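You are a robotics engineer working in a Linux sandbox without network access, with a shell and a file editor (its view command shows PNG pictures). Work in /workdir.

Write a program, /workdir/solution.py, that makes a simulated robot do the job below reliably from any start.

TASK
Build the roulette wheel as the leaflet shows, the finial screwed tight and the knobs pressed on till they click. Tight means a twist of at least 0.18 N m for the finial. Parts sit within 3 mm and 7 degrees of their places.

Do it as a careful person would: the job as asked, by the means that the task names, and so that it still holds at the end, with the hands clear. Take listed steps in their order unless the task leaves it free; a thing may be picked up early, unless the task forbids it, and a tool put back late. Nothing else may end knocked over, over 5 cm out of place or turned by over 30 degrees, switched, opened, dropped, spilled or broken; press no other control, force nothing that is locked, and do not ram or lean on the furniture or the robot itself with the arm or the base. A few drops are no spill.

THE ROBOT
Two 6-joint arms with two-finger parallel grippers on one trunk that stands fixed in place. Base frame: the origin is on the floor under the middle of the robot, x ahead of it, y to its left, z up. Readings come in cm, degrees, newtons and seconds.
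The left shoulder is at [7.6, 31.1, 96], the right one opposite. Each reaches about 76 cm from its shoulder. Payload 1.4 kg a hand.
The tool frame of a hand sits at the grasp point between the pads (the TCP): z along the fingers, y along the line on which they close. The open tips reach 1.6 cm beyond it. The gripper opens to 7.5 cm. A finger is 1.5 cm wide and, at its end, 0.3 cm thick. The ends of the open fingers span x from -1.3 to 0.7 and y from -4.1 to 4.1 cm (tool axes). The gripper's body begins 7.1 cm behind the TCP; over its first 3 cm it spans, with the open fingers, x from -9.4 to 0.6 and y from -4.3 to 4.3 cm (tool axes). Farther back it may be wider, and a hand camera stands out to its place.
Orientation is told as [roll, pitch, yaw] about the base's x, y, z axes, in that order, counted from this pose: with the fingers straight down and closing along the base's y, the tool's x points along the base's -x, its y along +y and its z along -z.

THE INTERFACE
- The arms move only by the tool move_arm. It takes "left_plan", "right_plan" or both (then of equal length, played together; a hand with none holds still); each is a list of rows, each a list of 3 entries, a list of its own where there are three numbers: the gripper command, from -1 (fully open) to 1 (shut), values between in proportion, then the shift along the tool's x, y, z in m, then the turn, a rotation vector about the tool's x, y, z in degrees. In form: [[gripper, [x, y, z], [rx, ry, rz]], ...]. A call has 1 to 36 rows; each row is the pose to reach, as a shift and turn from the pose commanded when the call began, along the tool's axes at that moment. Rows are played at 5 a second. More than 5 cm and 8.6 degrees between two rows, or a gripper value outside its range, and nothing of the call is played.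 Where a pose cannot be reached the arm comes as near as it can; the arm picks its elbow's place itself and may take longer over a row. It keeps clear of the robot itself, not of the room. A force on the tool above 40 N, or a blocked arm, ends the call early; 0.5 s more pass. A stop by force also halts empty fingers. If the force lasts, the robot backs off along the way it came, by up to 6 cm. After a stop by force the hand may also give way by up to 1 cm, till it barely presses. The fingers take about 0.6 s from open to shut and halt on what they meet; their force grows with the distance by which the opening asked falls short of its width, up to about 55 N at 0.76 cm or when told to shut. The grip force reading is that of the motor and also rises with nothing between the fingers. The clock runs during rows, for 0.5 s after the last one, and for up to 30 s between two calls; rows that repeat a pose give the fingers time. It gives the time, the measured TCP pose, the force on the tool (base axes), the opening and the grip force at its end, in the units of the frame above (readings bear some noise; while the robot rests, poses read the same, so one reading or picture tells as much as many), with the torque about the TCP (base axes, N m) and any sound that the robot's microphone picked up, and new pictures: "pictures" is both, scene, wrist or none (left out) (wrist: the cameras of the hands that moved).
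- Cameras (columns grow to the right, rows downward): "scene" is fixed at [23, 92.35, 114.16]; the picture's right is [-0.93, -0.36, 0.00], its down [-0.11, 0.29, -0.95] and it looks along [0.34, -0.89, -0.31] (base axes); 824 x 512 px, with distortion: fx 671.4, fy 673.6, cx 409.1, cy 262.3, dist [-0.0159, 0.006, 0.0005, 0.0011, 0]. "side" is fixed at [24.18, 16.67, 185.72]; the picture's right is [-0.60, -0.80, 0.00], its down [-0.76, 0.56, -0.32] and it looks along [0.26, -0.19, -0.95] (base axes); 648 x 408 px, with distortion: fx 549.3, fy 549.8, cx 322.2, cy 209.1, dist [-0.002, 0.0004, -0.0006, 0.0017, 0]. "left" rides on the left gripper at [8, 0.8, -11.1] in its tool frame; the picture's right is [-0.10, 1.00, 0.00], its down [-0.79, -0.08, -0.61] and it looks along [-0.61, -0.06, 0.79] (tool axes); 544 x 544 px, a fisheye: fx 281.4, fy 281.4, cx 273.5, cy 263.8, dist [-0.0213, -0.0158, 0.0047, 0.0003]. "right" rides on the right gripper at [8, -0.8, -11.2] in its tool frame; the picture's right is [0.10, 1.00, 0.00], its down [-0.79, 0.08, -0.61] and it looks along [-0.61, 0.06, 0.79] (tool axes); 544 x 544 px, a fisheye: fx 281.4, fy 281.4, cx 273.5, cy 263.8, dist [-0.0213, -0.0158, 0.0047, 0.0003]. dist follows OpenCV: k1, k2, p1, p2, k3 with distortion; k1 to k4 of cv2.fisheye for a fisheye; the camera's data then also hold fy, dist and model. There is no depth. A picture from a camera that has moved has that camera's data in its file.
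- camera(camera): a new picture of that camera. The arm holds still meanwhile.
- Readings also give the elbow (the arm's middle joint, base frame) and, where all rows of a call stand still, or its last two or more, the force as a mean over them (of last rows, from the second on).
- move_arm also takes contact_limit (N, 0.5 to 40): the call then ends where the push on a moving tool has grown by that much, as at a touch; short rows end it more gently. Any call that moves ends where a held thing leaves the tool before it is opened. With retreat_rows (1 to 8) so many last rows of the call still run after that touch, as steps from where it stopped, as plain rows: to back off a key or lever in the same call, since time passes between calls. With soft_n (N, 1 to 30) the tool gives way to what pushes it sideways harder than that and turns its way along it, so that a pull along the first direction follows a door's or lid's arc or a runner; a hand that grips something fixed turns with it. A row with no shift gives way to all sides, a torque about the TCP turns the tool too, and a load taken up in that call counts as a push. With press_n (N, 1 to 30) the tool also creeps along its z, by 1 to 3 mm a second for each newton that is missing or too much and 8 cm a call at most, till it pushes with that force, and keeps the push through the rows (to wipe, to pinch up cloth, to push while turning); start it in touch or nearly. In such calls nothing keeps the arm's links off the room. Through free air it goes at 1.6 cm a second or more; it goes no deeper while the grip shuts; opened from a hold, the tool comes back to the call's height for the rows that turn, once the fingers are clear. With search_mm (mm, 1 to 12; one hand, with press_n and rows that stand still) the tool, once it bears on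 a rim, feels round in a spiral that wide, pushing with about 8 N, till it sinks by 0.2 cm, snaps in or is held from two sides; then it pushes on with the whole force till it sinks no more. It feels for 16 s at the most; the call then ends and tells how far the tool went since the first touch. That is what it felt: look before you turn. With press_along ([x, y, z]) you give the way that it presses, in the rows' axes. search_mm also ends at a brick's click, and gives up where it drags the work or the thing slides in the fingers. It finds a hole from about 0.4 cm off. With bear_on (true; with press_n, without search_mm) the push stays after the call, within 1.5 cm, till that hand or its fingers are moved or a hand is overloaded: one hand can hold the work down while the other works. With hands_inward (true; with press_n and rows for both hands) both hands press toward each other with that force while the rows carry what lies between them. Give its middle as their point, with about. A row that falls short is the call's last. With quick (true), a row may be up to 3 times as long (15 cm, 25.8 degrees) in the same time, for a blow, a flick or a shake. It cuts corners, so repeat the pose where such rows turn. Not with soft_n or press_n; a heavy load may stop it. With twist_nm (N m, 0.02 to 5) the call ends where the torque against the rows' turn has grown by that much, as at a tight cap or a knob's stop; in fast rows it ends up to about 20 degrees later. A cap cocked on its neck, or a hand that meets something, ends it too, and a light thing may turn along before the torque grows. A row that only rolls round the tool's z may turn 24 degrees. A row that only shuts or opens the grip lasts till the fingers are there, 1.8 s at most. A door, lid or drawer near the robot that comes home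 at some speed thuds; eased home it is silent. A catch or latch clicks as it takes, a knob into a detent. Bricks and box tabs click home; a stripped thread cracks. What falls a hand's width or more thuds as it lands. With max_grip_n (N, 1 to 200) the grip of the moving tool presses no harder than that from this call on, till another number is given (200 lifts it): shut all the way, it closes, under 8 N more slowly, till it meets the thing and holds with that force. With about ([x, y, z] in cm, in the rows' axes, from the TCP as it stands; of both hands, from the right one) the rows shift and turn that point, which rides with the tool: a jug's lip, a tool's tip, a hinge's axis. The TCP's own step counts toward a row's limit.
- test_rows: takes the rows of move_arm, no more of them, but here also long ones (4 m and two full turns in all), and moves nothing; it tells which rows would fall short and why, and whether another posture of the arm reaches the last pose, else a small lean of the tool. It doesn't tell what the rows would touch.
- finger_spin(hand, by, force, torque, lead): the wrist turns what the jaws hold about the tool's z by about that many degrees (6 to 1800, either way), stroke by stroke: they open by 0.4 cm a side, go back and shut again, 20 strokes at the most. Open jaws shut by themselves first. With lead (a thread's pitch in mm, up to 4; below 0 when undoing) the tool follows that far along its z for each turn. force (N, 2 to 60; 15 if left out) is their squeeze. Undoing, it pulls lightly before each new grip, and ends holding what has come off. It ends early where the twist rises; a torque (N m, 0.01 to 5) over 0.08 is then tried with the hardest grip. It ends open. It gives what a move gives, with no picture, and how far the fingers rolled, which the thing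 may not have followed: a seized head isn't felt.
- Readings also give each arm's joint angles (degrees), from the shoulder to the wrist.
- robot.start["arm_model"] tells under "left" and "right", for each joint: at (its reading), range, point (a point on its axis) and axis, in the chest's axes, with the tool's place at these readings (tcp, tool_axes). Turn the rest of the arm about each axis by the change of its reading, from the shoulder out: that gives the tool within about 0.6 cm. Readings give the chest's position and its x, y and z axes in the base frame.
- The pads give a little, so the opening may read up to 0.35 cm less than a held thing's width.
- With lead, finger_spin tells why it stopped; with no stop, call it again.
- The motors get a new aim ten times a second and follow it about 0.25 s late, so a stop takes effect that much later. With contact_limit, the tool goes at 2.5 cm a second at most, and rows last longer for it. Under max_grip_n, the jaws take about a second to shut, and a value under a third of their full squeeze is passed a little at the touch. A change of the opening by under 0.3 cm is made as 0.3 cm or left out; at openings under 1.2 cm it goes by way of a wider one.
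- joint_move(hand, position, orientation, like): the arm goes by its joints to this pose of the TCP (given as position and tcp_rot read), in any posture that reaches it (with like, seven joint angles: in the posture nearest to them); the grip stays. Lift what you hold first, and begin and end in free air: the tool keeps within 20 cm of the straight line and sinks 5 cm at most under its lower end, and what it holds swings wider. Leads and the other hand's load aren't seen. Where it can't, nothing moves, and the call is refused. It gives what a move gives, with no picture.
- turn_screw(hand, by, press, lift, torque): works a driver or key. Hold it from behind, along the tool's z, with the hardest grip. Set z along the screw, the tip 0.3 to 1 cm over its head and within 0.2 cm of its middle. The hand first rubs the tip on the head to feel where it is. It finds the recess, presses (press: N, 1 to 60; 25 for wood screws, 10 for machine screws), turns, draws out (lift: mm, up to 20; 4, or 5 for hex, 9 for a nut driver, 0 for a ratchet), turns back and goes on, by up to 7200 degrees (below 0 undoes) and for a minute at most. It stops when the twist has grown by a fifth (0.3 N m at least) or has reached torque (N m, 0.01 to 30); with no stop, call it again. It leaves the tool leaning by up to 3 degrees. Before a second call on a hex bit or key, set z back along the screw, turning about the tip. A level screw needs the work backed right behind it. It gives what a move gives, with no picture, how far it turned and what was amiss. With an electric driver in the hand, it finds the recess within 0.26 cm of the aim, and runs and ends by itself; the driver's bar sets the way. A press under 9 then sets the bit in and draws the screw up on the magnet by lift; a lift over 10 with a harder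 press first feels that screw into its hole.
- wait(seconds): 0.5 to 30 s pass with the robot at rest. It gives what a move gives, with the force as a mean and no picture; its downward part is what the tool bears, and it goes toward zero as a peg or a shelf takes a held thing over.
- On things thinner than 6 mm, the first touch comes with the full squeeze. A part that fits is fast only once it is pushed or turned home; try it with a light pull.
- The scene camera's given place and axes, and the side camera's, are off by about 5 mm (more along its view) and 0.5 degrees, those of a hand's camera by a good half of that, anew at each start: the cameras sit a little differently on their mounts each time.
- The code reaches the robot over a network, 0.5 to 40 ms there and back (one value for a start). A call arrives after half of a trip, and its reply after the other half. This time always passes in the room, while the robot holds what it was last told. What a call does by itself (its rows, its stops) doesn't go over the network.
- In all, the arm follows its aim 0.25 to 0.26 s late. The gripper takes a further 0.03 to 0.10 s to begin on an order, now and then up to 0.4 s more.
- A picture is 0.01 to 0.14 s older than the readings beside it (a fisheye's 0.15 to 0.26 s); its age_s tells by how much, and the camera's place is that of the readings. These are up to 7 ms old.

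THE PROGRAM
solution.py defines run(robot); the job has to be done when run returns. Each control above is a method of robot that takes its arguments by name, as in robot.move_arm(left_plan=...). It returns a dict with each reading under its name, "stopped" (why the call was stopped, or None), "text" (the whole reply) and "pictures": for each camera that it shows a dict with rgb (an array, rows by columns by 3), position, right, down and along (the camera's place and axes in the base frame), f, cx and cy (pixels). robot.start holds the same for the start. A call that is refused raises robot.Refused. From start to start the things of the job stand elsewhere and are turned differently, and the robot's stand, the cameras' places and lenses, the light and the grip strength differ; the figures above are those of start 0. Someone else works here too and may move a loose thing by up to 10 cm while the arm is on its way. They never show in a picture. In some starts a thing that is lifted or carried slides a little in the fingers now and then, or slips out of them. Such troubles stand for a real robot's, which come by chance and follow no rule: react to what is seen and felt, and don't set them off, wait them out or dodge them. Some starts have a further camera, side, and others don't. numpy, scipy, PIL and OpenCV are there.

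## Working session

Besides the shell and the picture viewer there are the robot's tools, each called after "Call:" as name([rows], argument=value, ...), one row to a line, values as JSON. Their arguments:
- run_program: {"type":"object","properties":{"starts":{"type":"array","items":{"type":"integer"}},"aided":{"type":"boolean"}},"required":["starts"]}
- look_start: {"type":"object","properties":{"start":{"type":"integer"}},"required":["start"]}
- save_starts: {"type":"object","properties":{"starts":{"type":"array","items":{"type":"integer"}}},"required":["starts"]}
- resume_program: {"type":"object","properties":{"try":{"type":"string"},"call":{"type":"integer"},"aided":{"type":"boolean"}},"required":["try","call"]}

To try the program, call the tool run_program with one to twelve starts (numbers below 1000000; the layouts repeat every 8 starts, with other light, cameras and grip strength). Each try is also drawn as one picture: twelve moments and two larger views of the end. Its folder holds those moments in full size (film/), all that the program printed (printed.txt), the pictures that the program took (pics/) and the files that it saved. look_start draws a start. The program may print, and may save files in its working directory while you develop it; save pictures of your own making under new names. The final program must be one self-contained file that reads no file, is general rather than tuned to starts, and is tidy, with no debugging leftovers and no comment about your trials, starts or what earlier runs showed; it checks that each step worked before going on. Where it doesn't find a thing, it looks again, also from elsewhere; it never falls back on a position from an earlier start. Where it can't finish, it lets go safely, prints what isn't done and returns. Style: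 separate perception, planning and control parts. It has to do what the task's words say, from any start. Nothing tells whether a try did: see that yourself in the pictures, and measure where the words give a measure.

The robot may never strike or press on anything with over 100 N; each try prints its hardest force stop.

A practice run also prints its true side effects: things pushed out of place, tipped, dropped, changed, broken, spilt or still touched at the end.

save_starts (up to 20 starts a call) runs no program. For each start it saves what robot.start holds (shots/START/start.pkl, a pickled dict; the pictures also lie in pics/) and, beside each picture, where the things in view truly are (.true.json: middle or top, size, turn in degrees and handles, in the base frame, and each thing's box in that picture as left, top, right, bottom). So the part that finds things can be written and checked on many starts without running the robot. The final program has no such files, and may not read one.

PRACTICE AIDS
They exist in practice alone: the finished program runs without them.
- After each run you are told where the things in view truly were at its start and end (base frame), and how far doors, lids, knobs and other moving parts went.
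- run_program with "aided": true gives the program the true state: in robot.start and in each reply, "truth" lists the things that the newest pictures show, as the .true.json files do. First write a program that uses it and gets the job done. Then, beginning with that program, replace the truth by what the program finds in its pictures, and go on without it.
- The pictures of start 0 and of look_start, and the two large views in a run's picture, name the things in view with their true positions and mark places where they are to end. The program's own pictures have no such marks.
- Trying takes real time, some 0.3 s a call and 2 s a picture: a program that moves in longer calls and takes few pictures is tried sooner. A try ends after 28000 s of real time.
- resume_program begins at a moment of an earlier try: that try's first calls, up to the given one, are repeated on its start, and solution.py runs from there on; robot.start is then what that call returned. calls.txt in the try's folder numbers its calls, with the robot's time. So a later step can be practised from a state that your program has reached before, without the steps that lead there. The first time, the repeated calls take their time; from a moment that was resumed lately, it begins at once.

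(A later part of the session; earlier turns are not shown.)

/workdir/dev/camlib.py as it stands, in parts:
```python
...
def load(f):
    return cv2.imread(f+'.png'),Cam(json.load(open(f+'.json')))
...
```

View /workdir/m1.png

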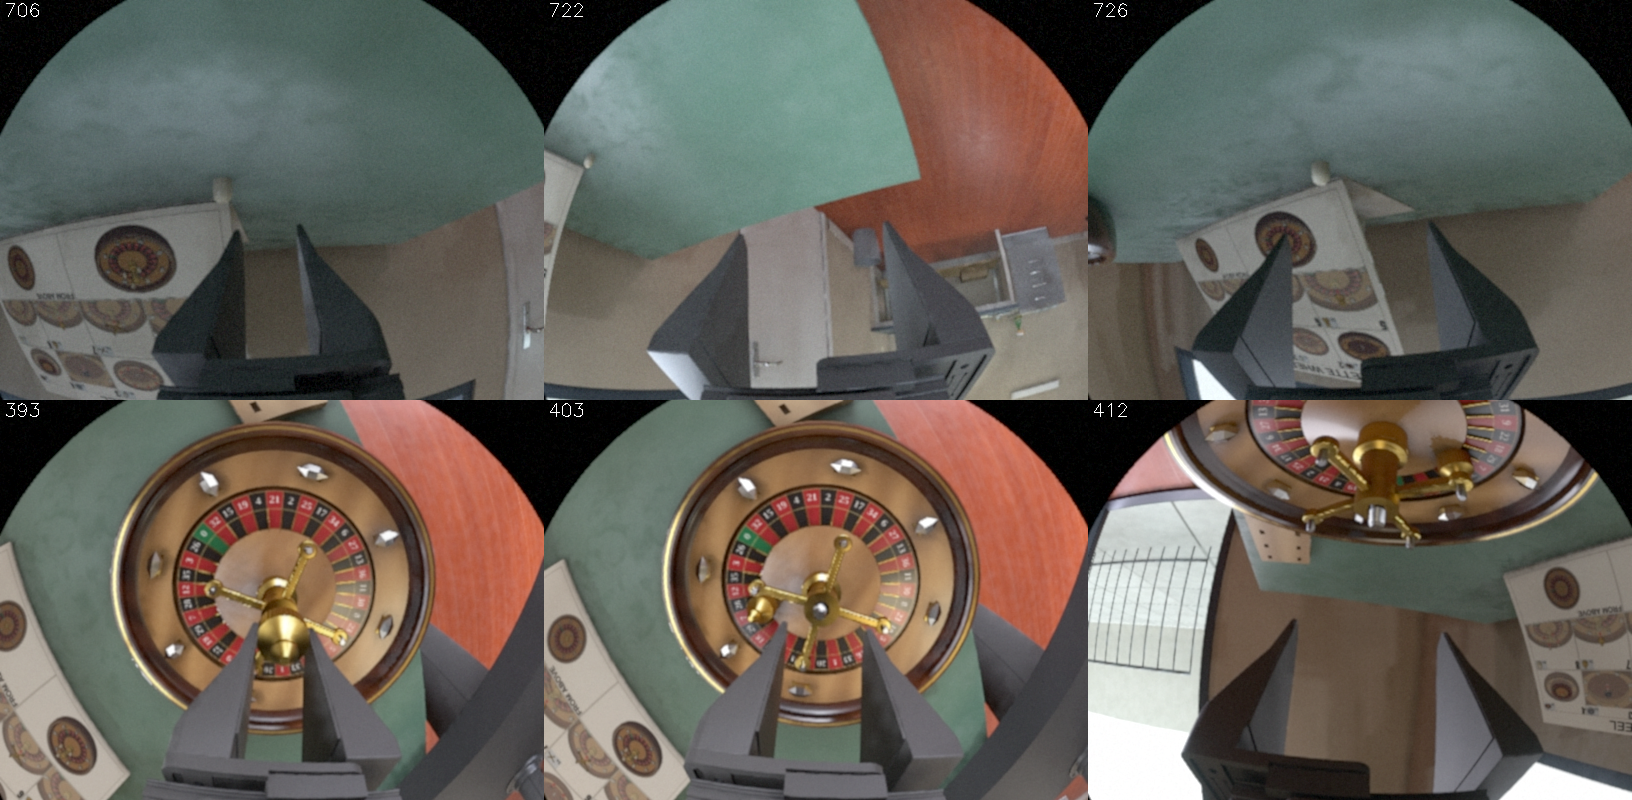

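```bash
cd /workdir; for k in finial knob deflector; do echo $k; grep -h "entered $k" runs/0{44,45,46,51}_*/notes.txt | awk '{print $5}' | sort -n | awk '{a[NR]=$1} END{print NR, a[1], a[int(NR*.1)+1], a[int(NR*.5)], a[int(NR*.8)], a[int(NR*.9)], a[int(NR*.95)],a[NR-1], a[NR]}'; done; grep -h -E "enter(ed)? finial" runs/0{46,51}_*/notes.txt | cut -c1-70; ls dev | tr '\n' ' '; cat dev/t24.py; python - <<'E'
import json,glob
j=json.load(open(glob.glob('/workdir/shots/0/pics/*scene.true.json')[0])); j=j if isinstance(j,list) else [v for v in j.values() if isinstance(v,list)][0]
print([t for t in j if t['name']=='finial'])
E
```

```text
finial
22 -0.10 -0.07 -0.00 0.06 0.07 0.10 0.12 0.27
knob
82 -0.25 -0.09 -0.01 0.07 0.11 0.16 0.26 0.27
deflector
203 -0.16 -0.05 0.07 0.13 0.18 0.21 0.27 0.50
[374 499s] entered finial -0.05 [0.11 0.01] 5
[442 609s] entered finial 0.06 [ 0.   -0.11] 5
[412 545s] entered finial 0.04 [0.04 0.02] 5
[468 619s] entered finial -0.00 [0.05 0.05] 5
[467 663s] entered finial 0.03 [0.09 0.1 ] 5
[546 728s] entered finial 0.06 [ 0.08 -0.05] 5
[448 594s] entered finial 0.07 [0.18 0.07] 5
[398 729s] entered finial 0.27 [0.19 0.07] 5
[503 891s] entered finial 0.12 [ 0.11 -0.04] 5
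[408 708s] entered finial 0.04 [0.07 0.04] 5
[523 878s] entered finial -0.00 [ 0.02 -0.08] 5
[391 701s] entered finial -0.02 [ 0.15 -0.1 ] 5
[412 714s] entered finial -0.07 [ 0.11 -0.12] 5
[411 735s] entered finial -0.09 [0.09 0.07] 5
[409 739s] entered finial -0.01 [ 0.12 -0.07] 5
[375 660s] entered finial 0.04 [ 0.16 -0.08] 5
a1.py a2.py a3.py a4.py a5.py a6.py ba.py ba_finger.py base0.py base1.py bl.py bowl18.pkl bowlfit.py build.sh cal18.py camlib.py core0.py cross_an.py cross_data.py cu.py e1.py e2.py ed.py ent.py err18.pkl errfit.py errfit2.py exp.py exp2.py extra1.py final.py finger3d.py fit_rotor.py fit_tray.py held_an.py held_data.py hull.py kin18.pkl kin_probe.py lib.py lp.py mem.py mont.py plate.py plate2.py plate_R.pkl probe_an.py pv.py q1.py q2.py rp.py sk.py src_045 src_046 stiff.py surveys.pkl sv.py sv_043_start112.pkl sv_043_start113.pkl sv_043_start114.pkl sv_043_start115.pkl sv_043_start116.pkl sv_043_start117.pkl sv_044_start118.pkl sv_044_start119.pkl sv_044_start120.pkl sv_044_start121.pkl sv_044_start122.pkl sv_044_start123.pkl sv_044_start124.pkl sv_044_start125.pkl sv_044_start126.pkl sv_044_start127.pkl sv_044_start128.pkl sv_044_start129.pkl sv_045_start130.pkl sv_045_start131.pkl sv_045_start132.pkl sv_045_start133.pkl sv_045_start136.pkl sv_045_start137.pkl t1.py t10.py t10a.out t10b.out t11.py t12.py t13.py t14.py t15.py t16.py t17.out t17.py t18.py t19.py t2.py t20.py t21.py t22.py t23.py t24.py t25.py t26.py t27.py t28.py t29.py t3.py t4.py t5.py t6.py t7.py t8.py t9.py t_kin.py t_kin2.py t_mount.py t_spot.py tail.py tr.sh v1.py w.sh from rp import *
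first,L=log_of(sys.argv[1])
for i in map(int,sys.argv[2:]):
    n,k,r=L[i-1]; print(i,n)
    for t in r.get('truth',[]):
        if 'bowl' in t['name'] or ('deflector' in t['name'] and t['centre'][1]>8): print('  ',t)
[{'name': 'finial', 'centre': [46.6, 34.2, 75.7], 'size': [2.6, 2.6, 3.4], 'yaw': -92.0, 'tilt': 0, 'foot_top_z': [74.0, 77.4], 'box': [382, 408, 407, 443]}]
```

```bash
cd /workdir; ls; wc -l src/*; ls dev runs | head -150
```

```text
__pycache__
dev
m1.png
m2.png
old
pics
runs
shots
solution.py
src
start0
    24 src/00_head.py
   280 src/10_geometry.py
   310 src/20_models.py
   228 src/30_vision.py
   203 src/35_calibration.py
   193 src/37_table.py
   134 src/39_world.py
    86 src/40_strays.py
   159 src/50_space.py
   227 src/52_grasps.py
   188 src/53_wheel.py
    58 src/55_views.py
   158 src/60_arm.py
   111 src/70_cell.py
    73 src/75_seeker.py
   193 src/80_fitter.py
   166 src/85_turner.py
   172 src/90_job.py
  2963 total
dev:
a1.py
a2.py
a3.py
a4.py
a5.py
a6.py
ba.py
ba_finger.py
base0.py
base1.py
bl.py
bowl18.pkl
bowlfit.py
build.sh
cal18.py
camlib.py
core0.py
cross_an.py
cross_data.py
cu.py
e1.py
e2.py
ed.py
ent.py
err18.pkl
errfit.py
errfit2.py
exp.py
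exp2.py
extra1.py
final.py
finger3d.py
fit_rotor.py
fit_tray.py
held_an.py
held_data.py
hull.py
kin18.pkl
kin_probe.py
lib.py
lp.py
mem.py
mont.py
plate.py
plate2.py
plate_R.pkl
probe_an.py
pv.py
q1.py
q2.py
rp.py
sk.py
src_045
src_046
stiff.py
surveys.pkl
sv.py
sv_043_start112.pkl
sv_043_start113.pkl
sv_043_start114.pkl
sv_043_start115.pkl
sv_043_start116.pkl
sv_043_start117.pkl
sv_044_start118.pkl
sv_044_start119.pkl
sv_044_start120.pkl
sv_044_start121.pkl
sv_044_start122.pkl
sv_044_start123.pkl
sv_044_start124.pkl
sv_044_start125.pkl
sv_044_start126.pkl
sv_044_start127.pkl
sv_044_start128.pkl
sv_044_start129.pkl
sv_045_start130.pkl
sv_045_start131.pkl
sv_045_start132.pkl
sv_045_start133.pkl
sv_045_start136.pkl
sv_045_start137.pkl
t1.py
t10.py
t10a.out
t10b.out
t11.py
t12.py
t13.py
t14.py
t15.py
t16.py
t17.out
t17.py
t18.py
t19.py
t2.py
t20.py
t21.py
t22.py
t23.py
t24.py
t25.py
t26.py
t27.py
t28.py
t29.py
t3.py
t4.py
t5.py
t6.py
t7.py
t8.py
t9.py
t_kin.py
t_kin2.py
t_mount.py
t_spot.py
tail.py
tr.sh
v1.py
w.sh

runs:
002_start2
003_start2
004_start10
005_start2
006_start18
007_start18
008_start18
009_start19
009_start20
010_start18
011_start18
011_start24
012_start18
012_start24
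013_start18
014_start18
015_start18
016_start18
017_start24
018_start18
019_start18
020_start18
021_start18
022_start18
023_start18
024_start18
```

```bash
cd /workdir; cat src/80_fitter*
```

```text
class Fitter:
    """Takes parts and puts them down or into their seats, checking each step."""

    RUBS = ((0.1, 0.3, 1.0), (0.3, 0.5, 1.0), (0.5, 0.7, 1.0), (0.7, 0.2, 2.0), (0.3, 0.9, 3.0))
    PROBES = ((0.07, 0), (0.22, 0), (-0.1, 0), (0.07, 0.17), (0.07, -0.17))

    def __init__(self, cell):
        self.cell, self.world = cell, cell.world

    def look(self, arm, *trackers, yaws=(0.0,)):
        """Takes a picture, and finds in it what the hand holds and the tracked things."""
        shot = arm.shoot()
        if arm.grip:
            if not arm.grip.update(shot.view(past_load=False)):
                raise Trouble(f"the {arm.grip.kind.name} sits askew in the fingers")
            shot.load = (arm.grip.kind.shape, arm.grip.pose)
        view = shot.view()
        for tracker in trackers:
            if not tracker.update(view, yaws):
                raise Missing(tracker.thing)
            tracker.thing.found_at(tracker.pose)
        return view

    def approach(self, grasp):
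        """Brings the open hand round a loose part, looking as it comes down."""
        arm, part = grasp.arm, grasp.thing
        space = Space(self.world, arm, part, without=[part], margin=0)
        tracker = Tracker(self.world, part, spread(0.7, 0.3, (3 if part.fallen else 0.4) * DEG, 4 * DEG))
        if behind_plate(arm.model.eye(raised(grasp.pose, 3)), part.point):
            for pose in close_poses(Space(self.world, arm), part, 2):
                self.cell.go(arm, pose, OPEN)
                self.look(arm, tracker)
        self.cell.go(arm, space.highest(grasp.pose, 5), grasp.hold.opening)
        if part.on:
            view = self.look(arm, Tracker(self.world, part.on, tracker.doubt))
            tracker = Tracker(self.world, part, spread(0.2, 0.15, 0.6 * DEG, 3 * DEG))
            if not tracker.update(view):
                raise Missing(part)
            part.found_at(tracker.pose)
        else:
            self.look(arm, tracker)
        if not tracker.sightings:
            raise Missing(part)
        arm.settle(space.highest(grasp.pose, min(part.kind.height - part.kind.tip_height, 2) + 0.5), 0.25, 0.4)
        self.look(arm, tracker)
        arm.settle(grasp.pose)
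        self.look(arm, tracker)

    def take(self, grasp):
        """Closes the hand on a loose part and lifts it; a grip that is not as it should be is taken anew."""
        arm, part, kind, hold = grasp.arm, grasp.thing, grasp.thing.kind, grasp.hold
        for allowed in (0.3, 0.4, 0.6):
            self.approach(grasp)
            arm.set_grip(0)
            note("closed", kind.name, arm.gap, step_between(grasp.pose, arm.hand)[:3])
            if abs(arm.gap - kind.gap + kind.width - hold.width) < 0.3 and abs(arm.hand[2, 3] - grasp.pose[2, 3]) < allowed:
                break
            arm.set_grip(hold.opening)
        else:
            self.cell.rise(arm, 3)
            raise Missing(part)
        held = inverse(arm.hand) @ part.pose
        held[1, 3] = 0
        self.world.things.remove(part)
        arm.grip = Grip(kind, hold.width, held, held, part)
        self.cell.rise(arm, 2)
        self.look(arm)

    def let_go(self, arm, thing):
        """Opens the hand, leaving a thing behind, and draws back a little."""
        opening, arm.grip = arm.grip.width + 1.4, None
        self.world.things.append(thing)
        arm.relax()
        arm.set_grip(opening)
        self.cell.rise(arm, min(thing.kind.height - thing.kind.tip_height, 2) + 1)

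    @staticmethod
    def hand_for(grasp, place):
        """The hand's pose that has its part, as it truly sits in the fingers, at a place."""
        hold = inverse(grasp.arm.grip.pose)
        turn = wrapped(hand_yaw(grasp.hold.pose) - hand_yaw(hold))
        if grasp.thing.kind is A_DEFLECTOR and grasp.thing.on:
            turn = round(turn / math.pi) * math.pi
        return place @ upright((0, 0, 0), turn) @ hold

    def put(self, grasp):
        if grasp.thing.on is None:
            self.set_down(grasp)
        else:
            self.seat(grasp)

    def set_down(self, grasp):
        """Puts the held part on the table."""
        arm, place = grasp.arm, grasp.thing
        self.cell.go(arm, raised(self.hand_for(grasp, place.pose), 2))
        arm.grip.update(arm.shoot().view(past_load=False))
        pose = self.hand_for(grasp, place.pose)
        arm.settle(raised(pose, 0.9), 0.2, 0.3)
        arm.feel(line_between(raised(pose, 0.9), raised(pose, -0.6), 0.17), 0, place.point)
        left_at = arm.hand @ arm.grip.pose
        note("set down", place.kind.name, step_between(place.pose, left_at)[:3], tilt_of(left_at) / DEG)
        self.let_go(arm, Thing(place.kind, left_at if place.fallen else upright(left_at[:3, 3], yaw_of(left_at))))

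    def seat(self, grasp):
        """Lowers the held part into its seat, lets go, and sees that it sits there."""
        arm, seat, kind = grasp.arm, grasp.thing, grasp.thing.kind
        spins = np.array([0, -8, 8, -16, 16] if kind is A_KNOB else [0]) * DEG
        tracker = Tracker(self.world, seat.on, spread(0.5, 0.3, 0.4 * DEG, (4 if kind is A_KNOB else 2) * DEG))

        def hand():
            mouth = tracker.pose @ raised(seat.place, kind.entry)
            return self.hand_for(grasp, upright(mouth[:3, 3] - kind.entry * UP, yaw_of(mouth)))

        self.cell.go(arm, Space(self.world, arm).highest(hand(), kind.entry + (3.3 if kind is A_DEFLECTOR else 2.2)))
        self.look(arm, tracker, yaws=spins)
        for ahead, aside in self.PROBES if kind is A_KNOB else [(0, 0)] * (3 if kind is A_DEFLECTOR else 1):
            arm.settle(raised(hand(), kind.entry + 0.7), 0.15, 0.3)
            self.look(arm, tracker, yaws=spins)
            pose = self.enter(arm, shifted(hand(), rot_z(hand_yaw(hand())) @ (ahead, aside, 0)), kind)
            if pose is not None:
                break
            tracker.doubt = tracker.doubt + spread(0.05, 0.05, 0.2 * DEG, (4 if kind is A_KNOB else 1) * DEG)
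        else:
            raise Trouble(f"the {kind.name} does not go into its seat")
        if kind is A_KNOB:
            self.click_on(arm, pose, seat)
        elif kind is A_FINIAL:
            self.start_thread(arm, pose, seat)
        yaw = yaw_of(arm.hand @ arm.grip.pose) - yaw_of(seat.on.pose)
        part = Thing(kind, seat.place if kind is A_DEFLECTOR else upright(seat.place[:3, 3], yaw), seat.on)
        self.let_go(arm, part)
        if kind is not A_KNOB:
            self.confirm(arm, part, tracker)

    def enter(self, arm, pose, kind):
        """Feels the held part down to a pose; where it stands on a rim or jams, it is rubbed round till it sinks.

        Gives the pose at which it went in, or None.
        """
        point, rubs = (pose @ arm.grip.pose)[:3, 3], list(self.RUBS[:{A_KNOB: 1, A_DEFLECTOR: 3}.get(kind)])
        arm.settle(raised(pose, kind.entry + 0.45), 0.1, 0.3)
        arm.feel(line_between(raised(pose, kind.entry + 0.45), raised(pose, kind.entry - 0.5), 0.12), 0, point)
        before = np.inf
        while (height := arm.hand[2, 3] - pose[2, 3]) > 0.27:
            note("enter", kind.name, height, arm.hand[:2, 3] - pose[:2, 3], len(rubs))
            if height < kind.entry - 0.6:
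                pose = shifted(pose, (arm.hand[:3, 3] - pose[:3, 3]) * (1, 1, 0))
            if height < min(before - 0.25, kind.entry - 0.3):
                arm.feel(line_between(raised(pose, height), raised(pose, max(height - 1.5, -0.1)), 0.17), 1.0, point)
            elif rubs:
                first, last, push = rubs.pop(0)
                arm.feel(spiral(raised(pose, height - 0.2), first, last), push, point)
            elif height < min(0.5, 0.42 * kind.entry):
                break
            else:
                return None
            before = height
        note("entered", kind.name, height, arm.hand[:2, 3] - pose[:2, 3], len(rubs))
        return shifted(pose, (arm.hand[:3, 3] - pose[:3, 3]) * (1, 1, 0))

    def click_on(self, arm, pose, seat):
        """Presses the held knob on till it clicks, going with the rotor as that tips."""
        link, rotor = self.cell.link, seat.on.on
        strength, link.sounds = arm.model.strength(pose, seat.point), ""
        for force, share in zip((3, 6, 9, 13, 16, 19, 22, 25), (0, 0.45, 1, 1, 1, 1, 1, 1)):
            if "snap" not in link.sounds and force < strength + 3:
                tipped = rotor_tipped(rotor, seat.point, share * ROTOR_PLAY)
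                arm.press(tipped @ pose, -min(force, strength) * tipped[:3, 2], carry(tipped, seat.point))
                note("press", force, strength, step_between(pose, arm.hand) / np.repeat([1, DEG], 3), link.sounds)
        arm.press(tipped @ pose, -3 * UP, seat.point)
        arm.press(pose, 0 * UP, seat.point)
        if "snap" not in link.sounds:
            raise Trouble("a knob does not click on")

    def start_thread(self, arm, pose, seat):
        """Gives the finial its first part of a turn before it is let go."""
        space = Space(self.world, arm, seat)
        poses = [swung(raised(pose, -0.35), seat.point, -turn * DEG) for turn in range(6, 121, 6)]
        poses = list(itertools.takewhile(lambda pose: space.room(raised(pose, 0.35), 3.8, reserve=4 * DEG) > 0, poses))
        arm.play([arm.aim_for(pose) for pose in poses + poses[-1:] * 2])

    def confirm(self, arm, part, tracker):
        """Sees that a part that has been let go sits in its seat; if that is in doubt, it has to be sought."""
        view = arm.shoot().view()
        tracker.doubt = tracker.doubt + spread(0.1, 0.1, 0.3 * DEG, 0.5 * DEG)
        tracker.update(view)
        expected = tracker.pose @ part.place
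        match = locate(view, part.kind.shape, expected, spread(0.1, 0.3, 3 * DEG, 3 * DEG), self.world.blockers(part))
        step = step_between(expected, match.pose)
        note("confirm", part.kind.name, match.score, match.share, step / np.repeat([1, DEG], 3))
        if match.score < 0.65 or length(step[:3]) > 0.5 or length(step[3:5]) > 7 * DEG:
            self.world.things.remove(part)
            raise Missing(Thing(part.kind, part.pose), "does not seem to sit in its seat")
```

```bash
cd /workdir; cat src/85_turner*
```

```text
class Turner:
    """Turns the finial, the rotor by it, and the bowl by its rim."""

    def __init__(self, cell, fitter):
        self.cell, self.world, self.fitter = cell, cell.world, fitter
        self.idle_twist, self.tries = 0.0, 0

    def surround(self, arm, finial, yaw, lean, tipped=np.eye(4)):
        """Brings the open hand round the finial; gives a function from the hand's yaw to its pose there."""
        tracker = Tracker(self.world, finial, spread(0.4, 0.3, 0.8 * DEG, 1 * DEG), tipped @ finial.pose)

        def hand(yaw):
            return frame(tracker.pose[:3, 3], tipped[:3, :3]) @ grasp_pose(A_FINIAL, np.eye(4), yaw, lean)

        space = Space(self.world, arm)
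        self.cell.travel(arm, space.highest(hand(yaw), 4.5))
        arm.opening = A_FINIAL.opening + 0.4
        for rise in (4, 1.6, 0):
            arm.settle(space.highest(hand(yaw), rise), 0.12 + 0.1 * rise, 0.15 + 0.1 * rise)
            if not tracker.update(arm.shoot().view()):
                raise Missing(finial)
        return hand, tracker

    @staticmethod
    def grip_finial(arm):
        arm.set_grip(0)
        if abs(arm.gap - A_FINIAL.gap) > 0.3:
            raise Trouble("the fingers have missed the finial")

    def run_down(self, finial):
        """Screws the finial down stroke by stroke, until it must be seated and the rotor turns with it."""
        stroke = plan_stroke(self.world, self.cell.arms, finial, 130 * DEG)
        arm, ends, twists = stroke.arm, [], []
        note("stroke", arm.side, stroke.lean / DEG, stroke.first / DEG, stroke.last / DEG)
        self.cell.park(arm.other)
        hand, tracker = self.surround(arm, finial, stroke.last, stroke.lean)
        for yaw in (stroke.last, stroke.first):
            arm.follow([hand(between) for between in np.linspace(hand_yaw(arm.hand), yaw, 30)], 2)
            arm.settle(hand(yaw))
            tracker.doubt = tracker.doubt + spread(0.12, 0.04, 0.3 * DEG, 0.1 * DEG)
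            tracker.update(arm.shoot().view())
            ends.append(np.r_[yaw, tracker.pose[:3, 3]])
        finial.found_at(tracker.pose)
        steps = np.linspace(ends[1], ends[0], 2 + int(stroke.span / (7.5 * DEG)))
        start = finial.place[2, 3]

        def aims(rows, push=0.0):
            height = finial.place[2, 3] - start - push
            return [arm.aim_for(grasp_pose(A_FINIAL, frame(row[1:] + height * UP), row[0], stroke.lean)) for row in rows]

        turns = (start - FINIAL_TIGHT) / THREAD_PITCH + 1.3
        for _ in range(math.ceil(turns * 2 * math.pi / stroke.span)):
            self.grip_finial(arm)
            arm.play(aims([*steps, steps[-1]], push=0.3))
            twists.append(arm.twist)
            note("stroke", arm.twist, arm.gap, step_between(hand(stroke.last), arm.hand) / np.repeat([1, DEG], 3))
            lowest = max(FINIAL_TIGHT, finial.place[2, 3] - THREAD_PITCH * stroke.span / (2 * math.pi))
            finial.place = raised(finial.place, lowest - finial.place[2, 3])
            arm.play(aims(steps[-1:]))
            arm.set_grip(A_FINIAL.opening)
            arm.play(aims([*steps[::-1], steps[0]]))
        self.idle_twist = max(0.0, float(np.median(twists)))
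        self.cell.rise(arm, 4)

    def tighten(self, finial):
        """Tightens the finial while the other hand holds the rotor down on the bowl."""
        stroke = plan_stroke(self.world, self.cell.arms, finial, 100 * DEG)
        brakes, self.tries = plan_brakes(self.world, stroke, finial), self.tries + 1
        if not brakes:
            raise Trouble("the other hand cannot hold the rotor")
        brake = brakes[3 * (self.tries - 1) % len(brakes)]
        worker, helper, rotor = stroke.arm, stroke.arm.other, finial.on
        self.cell.go(helper, raised(brake.pose, 3), 0)
        seen = Tracker(self.world, rotor, spread(0.6, 0.3, 0.4 * DEG, 1 * DEG))
        if not seen.update(helper.shoot().view()):
            raise Missing(rotor)
        shift = seen.pose[:3, 3] - rotor.point
        pose, point, tipped = shifted(brake.pose, shift), brake.point + shift, rotor_tipped(rotor, brake.point)
        helper.settle(raised(pose, 0.7), 0.2, 0.3)
        forces = np.linspace(0, min(brake.strength, 14), 5)
        for force in forces[1:]:
            helper.press(raised(pose, -0.4), -force * UP, point)
        note("braking", forces[-1], step_between(pose, helper.hand) / np.repeat([1, DEG], 3))
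        try:
            self.world.finial_tight = self.twist_home(finial, brake.stroke, tipped)
            self.cell.rise(worker, 4)
        finally:
            for force in forces[2::-1]:
                helper.press(pose, -force * UP, point)
        self.cell.park(worker)
        self.cell.rise(helper, 3)
        if not self.world.finial_tight:
            raise Trouble("the finial does not come tight")

    def twist_home(self, finial, stroke, tipped):
        """Turns in small steps until the twist is well above what is asked; gives False if it never is."""
        arm, yaws = stroke.arm, np.arange(stroke.first, stroke.last - 0.01, -5 * DEG)
        hand, _ = self.surround(arm, finial, stroke.first, stroke.lean, tipped)
        for _ in range(5):
            arm.settle(hand(stroke.first))
            self.grip_finial(arm)
            twists = [0.0]
            for yaw in yaws[1:]:
                arm.play([arm.aim_for(hand(yaw))] * 3)
                twists.append(arm.twist - self.idle_twist)
                if min(twists[-2:]) > 0.28 or twists[-1] > 0.42:
                    break
            note("twists", self.idle_twist, np.array(twists))
            arm.relax()
            arm.set_grip(A_FINIAL.opening + 0.4)
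            if sorted(twists)[-2] > 0.24 or twists[-1] > 0.42:
                return True
            arm.follow([hand(back) for back in yaws[::-1]], 2)
        return False

    def spin(self, finial, angle):
        """Spins the rotor clockwise by its tight finial."""
        stroke = plan_stroke(self.world, self.cell.arms, finial, angle)
        arm, cross = stroke.arm, self.world.fitted(A_CROSS)[0]
        note("spin", arm.side, angle / DEG, stroke.span / DEG, stroke.lean / DEG)
        self.cell.park(arm.other)
        hand, _ = self.surround(arm, finial, stroke.first, stroke.lean)
        self.grip_finial(arm)
        arm.follow([hand(yaw) for yaw in np.linspace(stroke.first, stroke.last, 30)], 2)
        arm.set_grip(A_FINIAL.opening)
        cross.place = swung(cross.place, cross.place[:3, 3], -stroke.span)
        self.cell.rise(arm, 4)

    def find_cross(self):
        """Sees how the cross, with the knobs that it has so far, is turned."""
        cross, shape = self.world.fitted(A_CROSS)[0], cross_with_knobs(self.world.filled(A_KNOB))
        arm = min(self.cell.arms, key=lambda arm: length(cross.point - arm.model.base))
        doubt, blockers = spread(0.4, 0.3, 0.5 * DEG, 30 * DEG), as_blockers(self.world.fitted(A_FINIAL), 0.05)
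        for pose in close_poses(Space(self.world, arm), cross, 4):
            self.cell.go(arm, pose, OPEN)
            view = arm.shoot().view()
            matches = [locate(view, shape, swung(cross.pose, cross.point, quarter * DEG), doubt, blockers,
                              np.arange(-45, 45, 5) * DEG) for quarter in (0, 90, 180, 270)]
            match = max(matches, key=lambda match: match.score + 0.04 * (match is matches[0]))
            note("cross", np.array([m.score for m in matches]), step_between(cross.pose, match.pose) / np.repeat([1, DEG], 3))
            if match.score > 0.72:
                cross.found_at(match.pose)
                return
        raise Missing(self.world.bowl)

    def shift_bowl(self, shift):
        """Takes the bowl by its rim and slides it."""
        arm, bowl = shift.arm, self.world.bowl
        note("shift", arm.side, shift.bearing / DEG, shift.way, step_between(bowl.pose, shift.goal) / np.repeat([1, DEG], 3))
        tracker = Tracker(self.world, bowl, spread(0.5, 0.3, 0.4 * DEG, 2 * DEG))
        self.cell.go(arm, raised(rim_pose(bowl.pose, shift.bearing, shift.way), 3), RIM_OPENING)
        self.fitter.look(arm, tracker)
        pose = rim_pose(bowl.pose, shift.bearing, shift.way)
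        hold = inverse(bowl.pose) @ pose
        arm.settle(pose, 0.25, 0.25)
        arm.set_grip(0)
        if not 1.5 < arm.gap < 2.5:
            raise Trouble("the fingers have missed the bowl's rim")
        goal = shifted(shift.goal, (bowl.point[2] - shift.goal[2, 3]) * UP)
        arm.follow([place @ hold for place in line_between(bowl.pose, goal, 0.5, 2 * DEG)], 0.8)
        arm.relax()
        arm.set_grip(RIM_OPENING)
        moved = arm.hand @ inverse(hold)
        bowl.place = upright((*moved[:2, 3], self.world.height), yaw_of(moved))
        self.cell.rise(arm, 4)
        self.cell.seek_bowl()
```

```bash
cd /workdir; cat src/90_job* src/75_seeker* src/70_cell*
```

```text
class Job:
    """Builds the wheel in the leaflet's order, and picks up the thread again after a setback."""

    MOST_SETBACKS, MOST_SHIFTS = 20, 10

    def __init__(self, robot):
        self.cell = Cell(robot)
        self.world, self.arms = self.cell.world, self.cell.arms
        self.fitter = Fitter(self.cell)
        self.turner, self.seeker = Turner(self.cell, self.fitter), Seeker(self.cell)
        self.setbacks = self.shifts = 0
        self.cross_seen = False

    def build(self):
        if self.world.bowl is None:
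            self.cell.survey()
        trouble = None
        while self.world.still_to_fit() or not self.world.finial_tight:
            mark(self)
            try:
                if trouble:
                    trouble, cause = None, trouble
                    self.recover(cause)
                self.advance()
            except Trouble as new:
                note("TROUBLE", new, where())
                trouble, self.setbacks = new, self.setbacks + 1
                if self.setbacks > self.MOST_SETBACKS:
                    raise

    def advance(self):
        """Does the next piece of work."""
        kind = (self.world.still_to_fit() + [A_KNOB])[0]
        holder = next((arm for arm in self.arms if arm.grip), None)
        if holder:
            self.finish_carry(holder)
        elif kind is not A_DEFLECTOR and not middle_is_handy(self.world, self.arms) and self.draw_bowl_in():
            pass
        elif kind is A_KNOB and not self.world.finial_tight:
            self.screw()
        elif kind is not A_KNOB or self.present_pin():
            self.fetch(kind)

    def fetch(self, kind):
        """Takes a loose part toward its seat, unless the bowl has to be moved or the part stood up first."""
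        loose = self.world.loose(kind)
        if not loose:
            return self.seeker.search_table(kind)
        plan = cheapest(plan_righting(self.world, self.arms, part) for part in loose if part.fallen)
        if not plan.take:
            plan = plan_carry(self.world, self.arms, kind, 0.5)
            if kind is A_DEFLECTOR and plan.cost > FAIR_COST and any(part.on for part in loose) and self.turn_slots_near():
                return
            plan = plan if plan.take else plan_carry(self.world, self.arms, kind, -0.05)
        if not plan.take:
            return self.make_room(loose[0])
        note("PLAN", kind.name, plan.take.arm.side, "%.1f" % plan.cost, "lean %.0f yaws %.0f %.0f" % (hand_lean(plan.take.pose) / DEG, hand_yaw(plan.take.pose) / DEG, hand_yaw(plan.put.pose) / DEG), plan.take.thing.point[:2], plan.put.thing.point)
        self.attempt(self.fitter.take, plan.take)
        self.attempt(self.fitter.put, plan.put)

    def attempt(self, action, grasp):
        """Takes or puts a part; a pose of the hand at which that fails is shunned from then on."""
        try:
            action(grasp)
        except Trouble:
            self.world.failed_poses.append(grasp.pose)
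            raise

    def finish_carry(self, arm):
        """Brings a part that is already in a hand to a seat, or else back to where it can be gripped anew."""
        grip, tries = arm.grip, arm.grip.setbacks
        grip.setbacks += 1
        seats = self.world.open_seats(grip.kind) if tries < 2 and not grip.home.fallen else []
        places = bare_places(self.world, grip.home, [arm], arm.hand[:3, 3], 12)
        for choice in (seats, [grip.home] if grip.home.on and tries < 3 else [], places[tries % 3::3], [grip.home]):
            grasp = plan_put(self.world, arm, choice)
            if grasp:
                return self.attempt(self.fitter.put, grasp)
        raise Trouble(f"there is no place to put the {grip.kind.name}")

    def shift_bowl(self, awkwardness, turns):
        shift = plan_shift(self.world, self.arms, awkwardness, turns) if self.shifts < self.MOST_SHIFTS else None
        if shift:
            self.shifts += 1
            self.turner.shift_bowl(shift)
        return shift is not None

    def turn_slots_near(self):
        part = self.world.loose(A_DEFLECTOR)[0]
        arm = min(self.arms, key=lambda arm: length(part.root.point - arm.model.base))
        return self.shift_bowl(slots_awkwardness(arm, self.world.open_seats(A_DEFLECTOR)), np.arange(-60, 61, 15) * DEG)

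    def worker(self):
        """The arm that is nearer to the bowl and to the knobs."""
        points = [knob.point for knob in self.world.loose(A_KNOB)] + [self.world.bowl.point] * 4
        return min(self.arms, key=lambda arm: length(np.mean(points, axis=0) - arm.model.base))

    def draw_bowl_in(self):
        return self.shift_bowl(middle_awkwardness(self.worker()), np.array([0, -15, 15]) * DEG)

    def make_room(self, part):
        """Slides the bowl away from a part that cannot be taken as it lies close beside it."""
        beside = 15 < apart(part.pose, self.world.bowl.pose) < 24
        if not (beside and self.shift_bowl(crowding(part, self.worker()), np.array([0, -15, 15]) * DEG)):
            raise Missing(part, "is where no arm can take it from")

    def screw(self):
        finial, self.cross_seen = self.world.fitted(A_FINIAL)[0], False
        if finial.place[2, 3] > FINIAL_TIGHT + 0.01:
            self.turner.run_down(finial)
        else:
            self.turner.tighten(finial)

    def present_pin(self):
        """Gives True once the cross has been seen with an empty pin where a hand can press hard enough."""
        if not self.cross_seen:
            self.turner.find_cross()
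            self.cross_seen = True
        angle = plan_spin(self.world, self.arms)
        if angle:
            self.cross_seen = False
            self.turner.spin(self.world.fitted(A_FINIAL)[0], angle)
        return not angle

    def back_off(self):
        """Takes both hands off the work; a part that is held stays held."""
        for arm in sorted(self.arms, key=lambda arm: -arm.hand[2, 3]):
            if not arm.parked:
                self.cell.get_clear(arm)

    def recover(self, trouble):
        """Brings what is known up to date after a setback."""
        self.back_off()
        self.cross_seen = False
        if not isinstance(trouble, Missing):
            return
        thing = trouble.thing
        if thing.root is self.world.bowl:
            self.cell.seek_bowl()
        elif thing.kind is A_TRAY:
            self.seeker.take_stock()
        else:
            self.world.things = [other for other in self.world.things if other is not thing]
            self.seeker.find(thing.kind, thing.point)

    def stand_down(self):
        """Puts down what is held and takes the hands clear."""
        for arm in self.arms:
            for _ in range(2):
                try:
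                    if arm.grip:
                        arm.grip.setbacks = 2
                        self.finish_carry(arm)
                    self.cell.park(arm)
                except Trouble:
                    with suppress(Trouble):
                        self.back_off()

    def left_undone(self):
        undone = [kind.name for kind in self.world.still_to_fit()]
        return undone + ["tightening the finial"] * (not self.world.finial_tight)


def run(robot):
    job = Job(robot)
    try:
        job.build()
    except Trouble as trouble:
        print(f"Stopped, as {trouble}. Not done: {', '.join(job.left_undone())}.")
    else:
        print("The wheel is built.")
    job.stand_down()
class Seeker:
    """Finds a part that has fallen or been moved, however it lies, and lists it again."""

    def __init__(self, cell):
        self.cell, self.world = cell, cell.world

    def views(self, point, poses_for, floor=0.0):
        """Views from the poses that a function gives for an arm's space; the nearer arm is asked first."""
        views = []
        for arm in sorted(self.cell.arms, key=lambda arm: length(point - arm.model.base)):
            if len(views) < 2:
                poses = poses_for(Space(self.world, arm, floor=floor))
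                views += [shot.view() for shot in self.cell.shots_from(arm, poses, floor, openings=[OPEN])]
        return views

    def close_views(self, thing):
        return self.views(thing.point, lambda space: close_poses(space, thing, 3))

    def examine(self, kind, spot):
        """Looks closely at a spot; gives True if the part is there."""
        world = self.world
        homes = [home for home in world.homes(kind) if apart(home.pose, frame(spot)) < 1.5]
        guess = homes[0] if homes else Thing(kind, frame(spot))
        views = self.close_views(guess)
        if not views:
            return False
        keep_dev(world, views, spot, kind)
        if homes and is_at_home(world, views, guess):
            part = Thing(kind, guess.pose) if kind is A_KNOB else guess
        else:
            part = fit_stray(world, views, kind, spot)
        if part:
            world.things = [part] + [thing for thing in world.things
                                     if thing.kind is not A_STRANGER or apart(thing.pose, part.pose) > 3]
        return part is not None

    def search_round(self, kind, point):
        """Looks first in a seat that is close to a point, and then at whatever stands out round about."""
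        spots = [home.point for home in self.world.homes(kind) if apart(home.pose, frame(point)) < 2]
        if any(self.examine(kind, spot) for spot in spots):
            return True
        middle = frame((max(point[0], 28), point[1], self.world.height))
        views = self.views(point, lambda space: calibration_poses(space, middle, 4), floor=6)
        ground = Ground(self.world, point)
        spots = ground.spots(views)[:3]
        keep_dev(self.world, views, point, kind)
        return any(self.examine(kind, spot) for spot in spots)

    def take_stock(self):
        shots = self.cell.overview()
        self.cell.find_bowl(shots)
        self.world.take_stock(shots)

    def find(self, kind, point):
        """Seeks a part round the point where it was last, and then everywhere."""
        world = self.world
        if kind in (A_ROTOR, A_CROSS) and apart(frame(point), world.bowl.pose) > 15:
            self.take_stock()
            if world.loose(kind):
                return
        if not self.search_round(kind, point):
            self.search_table(kind)

    def search_table(self, kind):
        """Seeks the parts of a kind all over the table, and then in the bowl and on the tray."""
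        world = self.world
        self.take_stock()
        if len(world.loose(kind)) >= world.still_to_fit().count(kind):
            return
        if any(self.examine(kind, stranger.point) for stranger in world.loose(A_STRANGER)):
            return
        if not any(self.search_round(kind, thing.point) for thing in [world.bowl] + world.loose(A_TRAY)):
            raise Trouble(f"the {kind.name} is nowhere to be seen")
class Cell:
    """The two arms, how they get about, and how they look round."""

    def __init__(self, robot):
        self.link, self.world = Link(robot), World()
        self.arms = [Arm(self.link, side) for side in SIDES]
        self.arms[0].other, self.arms[1].other = self.arms[::-1]
        self.surveys = 0

    def travel(self, arm, pose, floor=0.0):
        space, arm.lag = Space(self.world, arm, floor=floor, margin=0.3), 0.3 * arm.lag
        path = space.route(arm.hand, pose, max(arm.gap, arm.opening), arm.grip)
        arm.follow(path, 3.0 if arm.grip else 4.5)

    def go(self, arm, pose, opening=None, floor=0.0, within=0.6):
        """Brings a hand to a pose, with the other arm out of the way, and opens it there as wanted."""
        self.park(arm.other, floor)
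        self.travel(arm, pose, floor)
        arm.opening = arm.opening if opening is None else opening
        arm.settle(pose, within, within)

    def park(self, arm, floor=0.0):
        if not arm.parked:
            lean = np.clip(hand_lean(arm.hand) if arm.grip else 0, 5 * DEG, 40 * DEG)
            self.travel(arm, parking_pose(arm.model.base, lean), floor)
            arm.parked = True

    def rise(self, arm, height):
        arm.settle(Space(self.world, arm).highest(arm.hand, height), 0.6, 0.6)

    def get_clear(self, arm):
        """Stops a hand pushing and raises it off the work; if that cannot be, it steps to where there is most room."""
        try:
            arm.relax()
            if not arm.grip and arm.opening == 0 and arm.gap > 0.3:
                arm.set_grip(arm.gap + 1.5)
            if arm.hand[2, 3] < self.world.height + 17:
                self.rise(arm, 4)
        except Missing:
            raise
        except Trouble:
            arm.play([arm.aim_for(Space(self.world, arm).roomiest(arm.hand, arm.gap, arm.grip))])

    def shots_from(self, arm, poses, floor=0.0, openings=(OPEN, 5.5, 3.5)):
        """Takes a picture at each of some poses that the hand can get to."""
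        for pose, opening in zip(poses, itertools.cycle(openings)):
            try:
                self.go(arm, pose, opening, floor, within=np.inf)
            except Trouble:
                note("no shot", sys.exc_info()[1])
                continue
            yield arm.shoot()

    def overview(self):
        self.surveys += 1
        return [shot for arm in self.arms if not arm.grip
                for shot in self.shots_from(arm, survey_poses(arm.model.base, self.surveys - 1))]

    def survey(self):
        """Looks over the table with both hands and learns the arms' errors from the bowl."""
        for arm in sorted(self.arms, key=lambda arm: abs(arm.hand[1, 3])):
            self.park(arm)
        shots, sightings = [], []
        while not sightings:
            if self.surveys == 3:
                raise Trouble("the bowl is nowhere to be seen")
            shots = self.overview()
            for arm in self.arms:
                arm.model.sight_fingers([shot for shot in shots if shot.model is arm.model])
            sightings = list(filter(None, map(sight_bowl, shots)))
        self.learn(shots, sightings)
        for arm in self.arms:
            poses = calibration_poses(Space(self.world, arm, floor=11), self.world.bowl.pose, 6)
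            for shot in self.shots_from(arm, poses, floor=11):
                shots.append(shot)
                sightings += filter(None, [sight_bowl(shot, self.world.bowl.pose)])
        if self.learn(shots, sightings) > 1:
            self.world.take_stock(self.overview())

    def learn(self, shots, sightings):
        """Sets up the arms' models and the world anew; gives the number of places where the bowl has stood."""
        result, world = calibrate_allowing_a_move(sightings), self.world
        for model, errors in result.errors.items():
            model.errors = errors
        world.bowl = Thing(A_BOWL, result.bowls[-1])
        world.height, world.things = world.bowl.point[2], [world.bowl]
        note("learn", len(sightings), result.cost, np.round(result.misfits, 1), world.bowl.point, yaw_of(world.bowl.pose) / DEG, len(result.bowls))
        for arm in self.arms:
            arm.model.cloth = cloth_round([shot.view() for shot in shots if shot.model is arm.model], world.bowl.pose)
        world.take_stock(shots)
        return len(result.bowls)

    def find_bowl(self, shots):
        """Takes the bowl's pose from the first of some shots that shows it well; gives False if none does."""
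        bowl = self.world.bowl
        for shot in shots:
            sighting = sight_bowl(shot, bowl.pose, self.world.filled(A_DEFLECTOR))
            if sighting and length(sighting.bowl[:3, 3] - shot.view().eye) < 48:
                note("bowl", step_between(bowl.pose, sighting.bowl) / np.repeat([1, DEG], 3))
                bowl.place = upright((*sighting.bowl[:2, 3], self.world.height), yaw_of(sighting.bowl))
                return True
        return False

    def seek_bowl(self):
        """Looks for the bowl from above its last place, with a free hand, and then from farther off."""
        for arm in sorted(self.arms, key=lambda arm: length(self.world.bowl.point - arm.model.base)):
            if not arm.grip:
                poses = calibration_poses(Space(self.world, arm, floor=13), self.world.bowl.pose, 3)
                if self.find_bowl(self.shots_from(arm, poses + survey_poses(arm.model.base, 0), floor=13)):
                    return
        raise Trouble("the bowl is nowhere to be seen")
```

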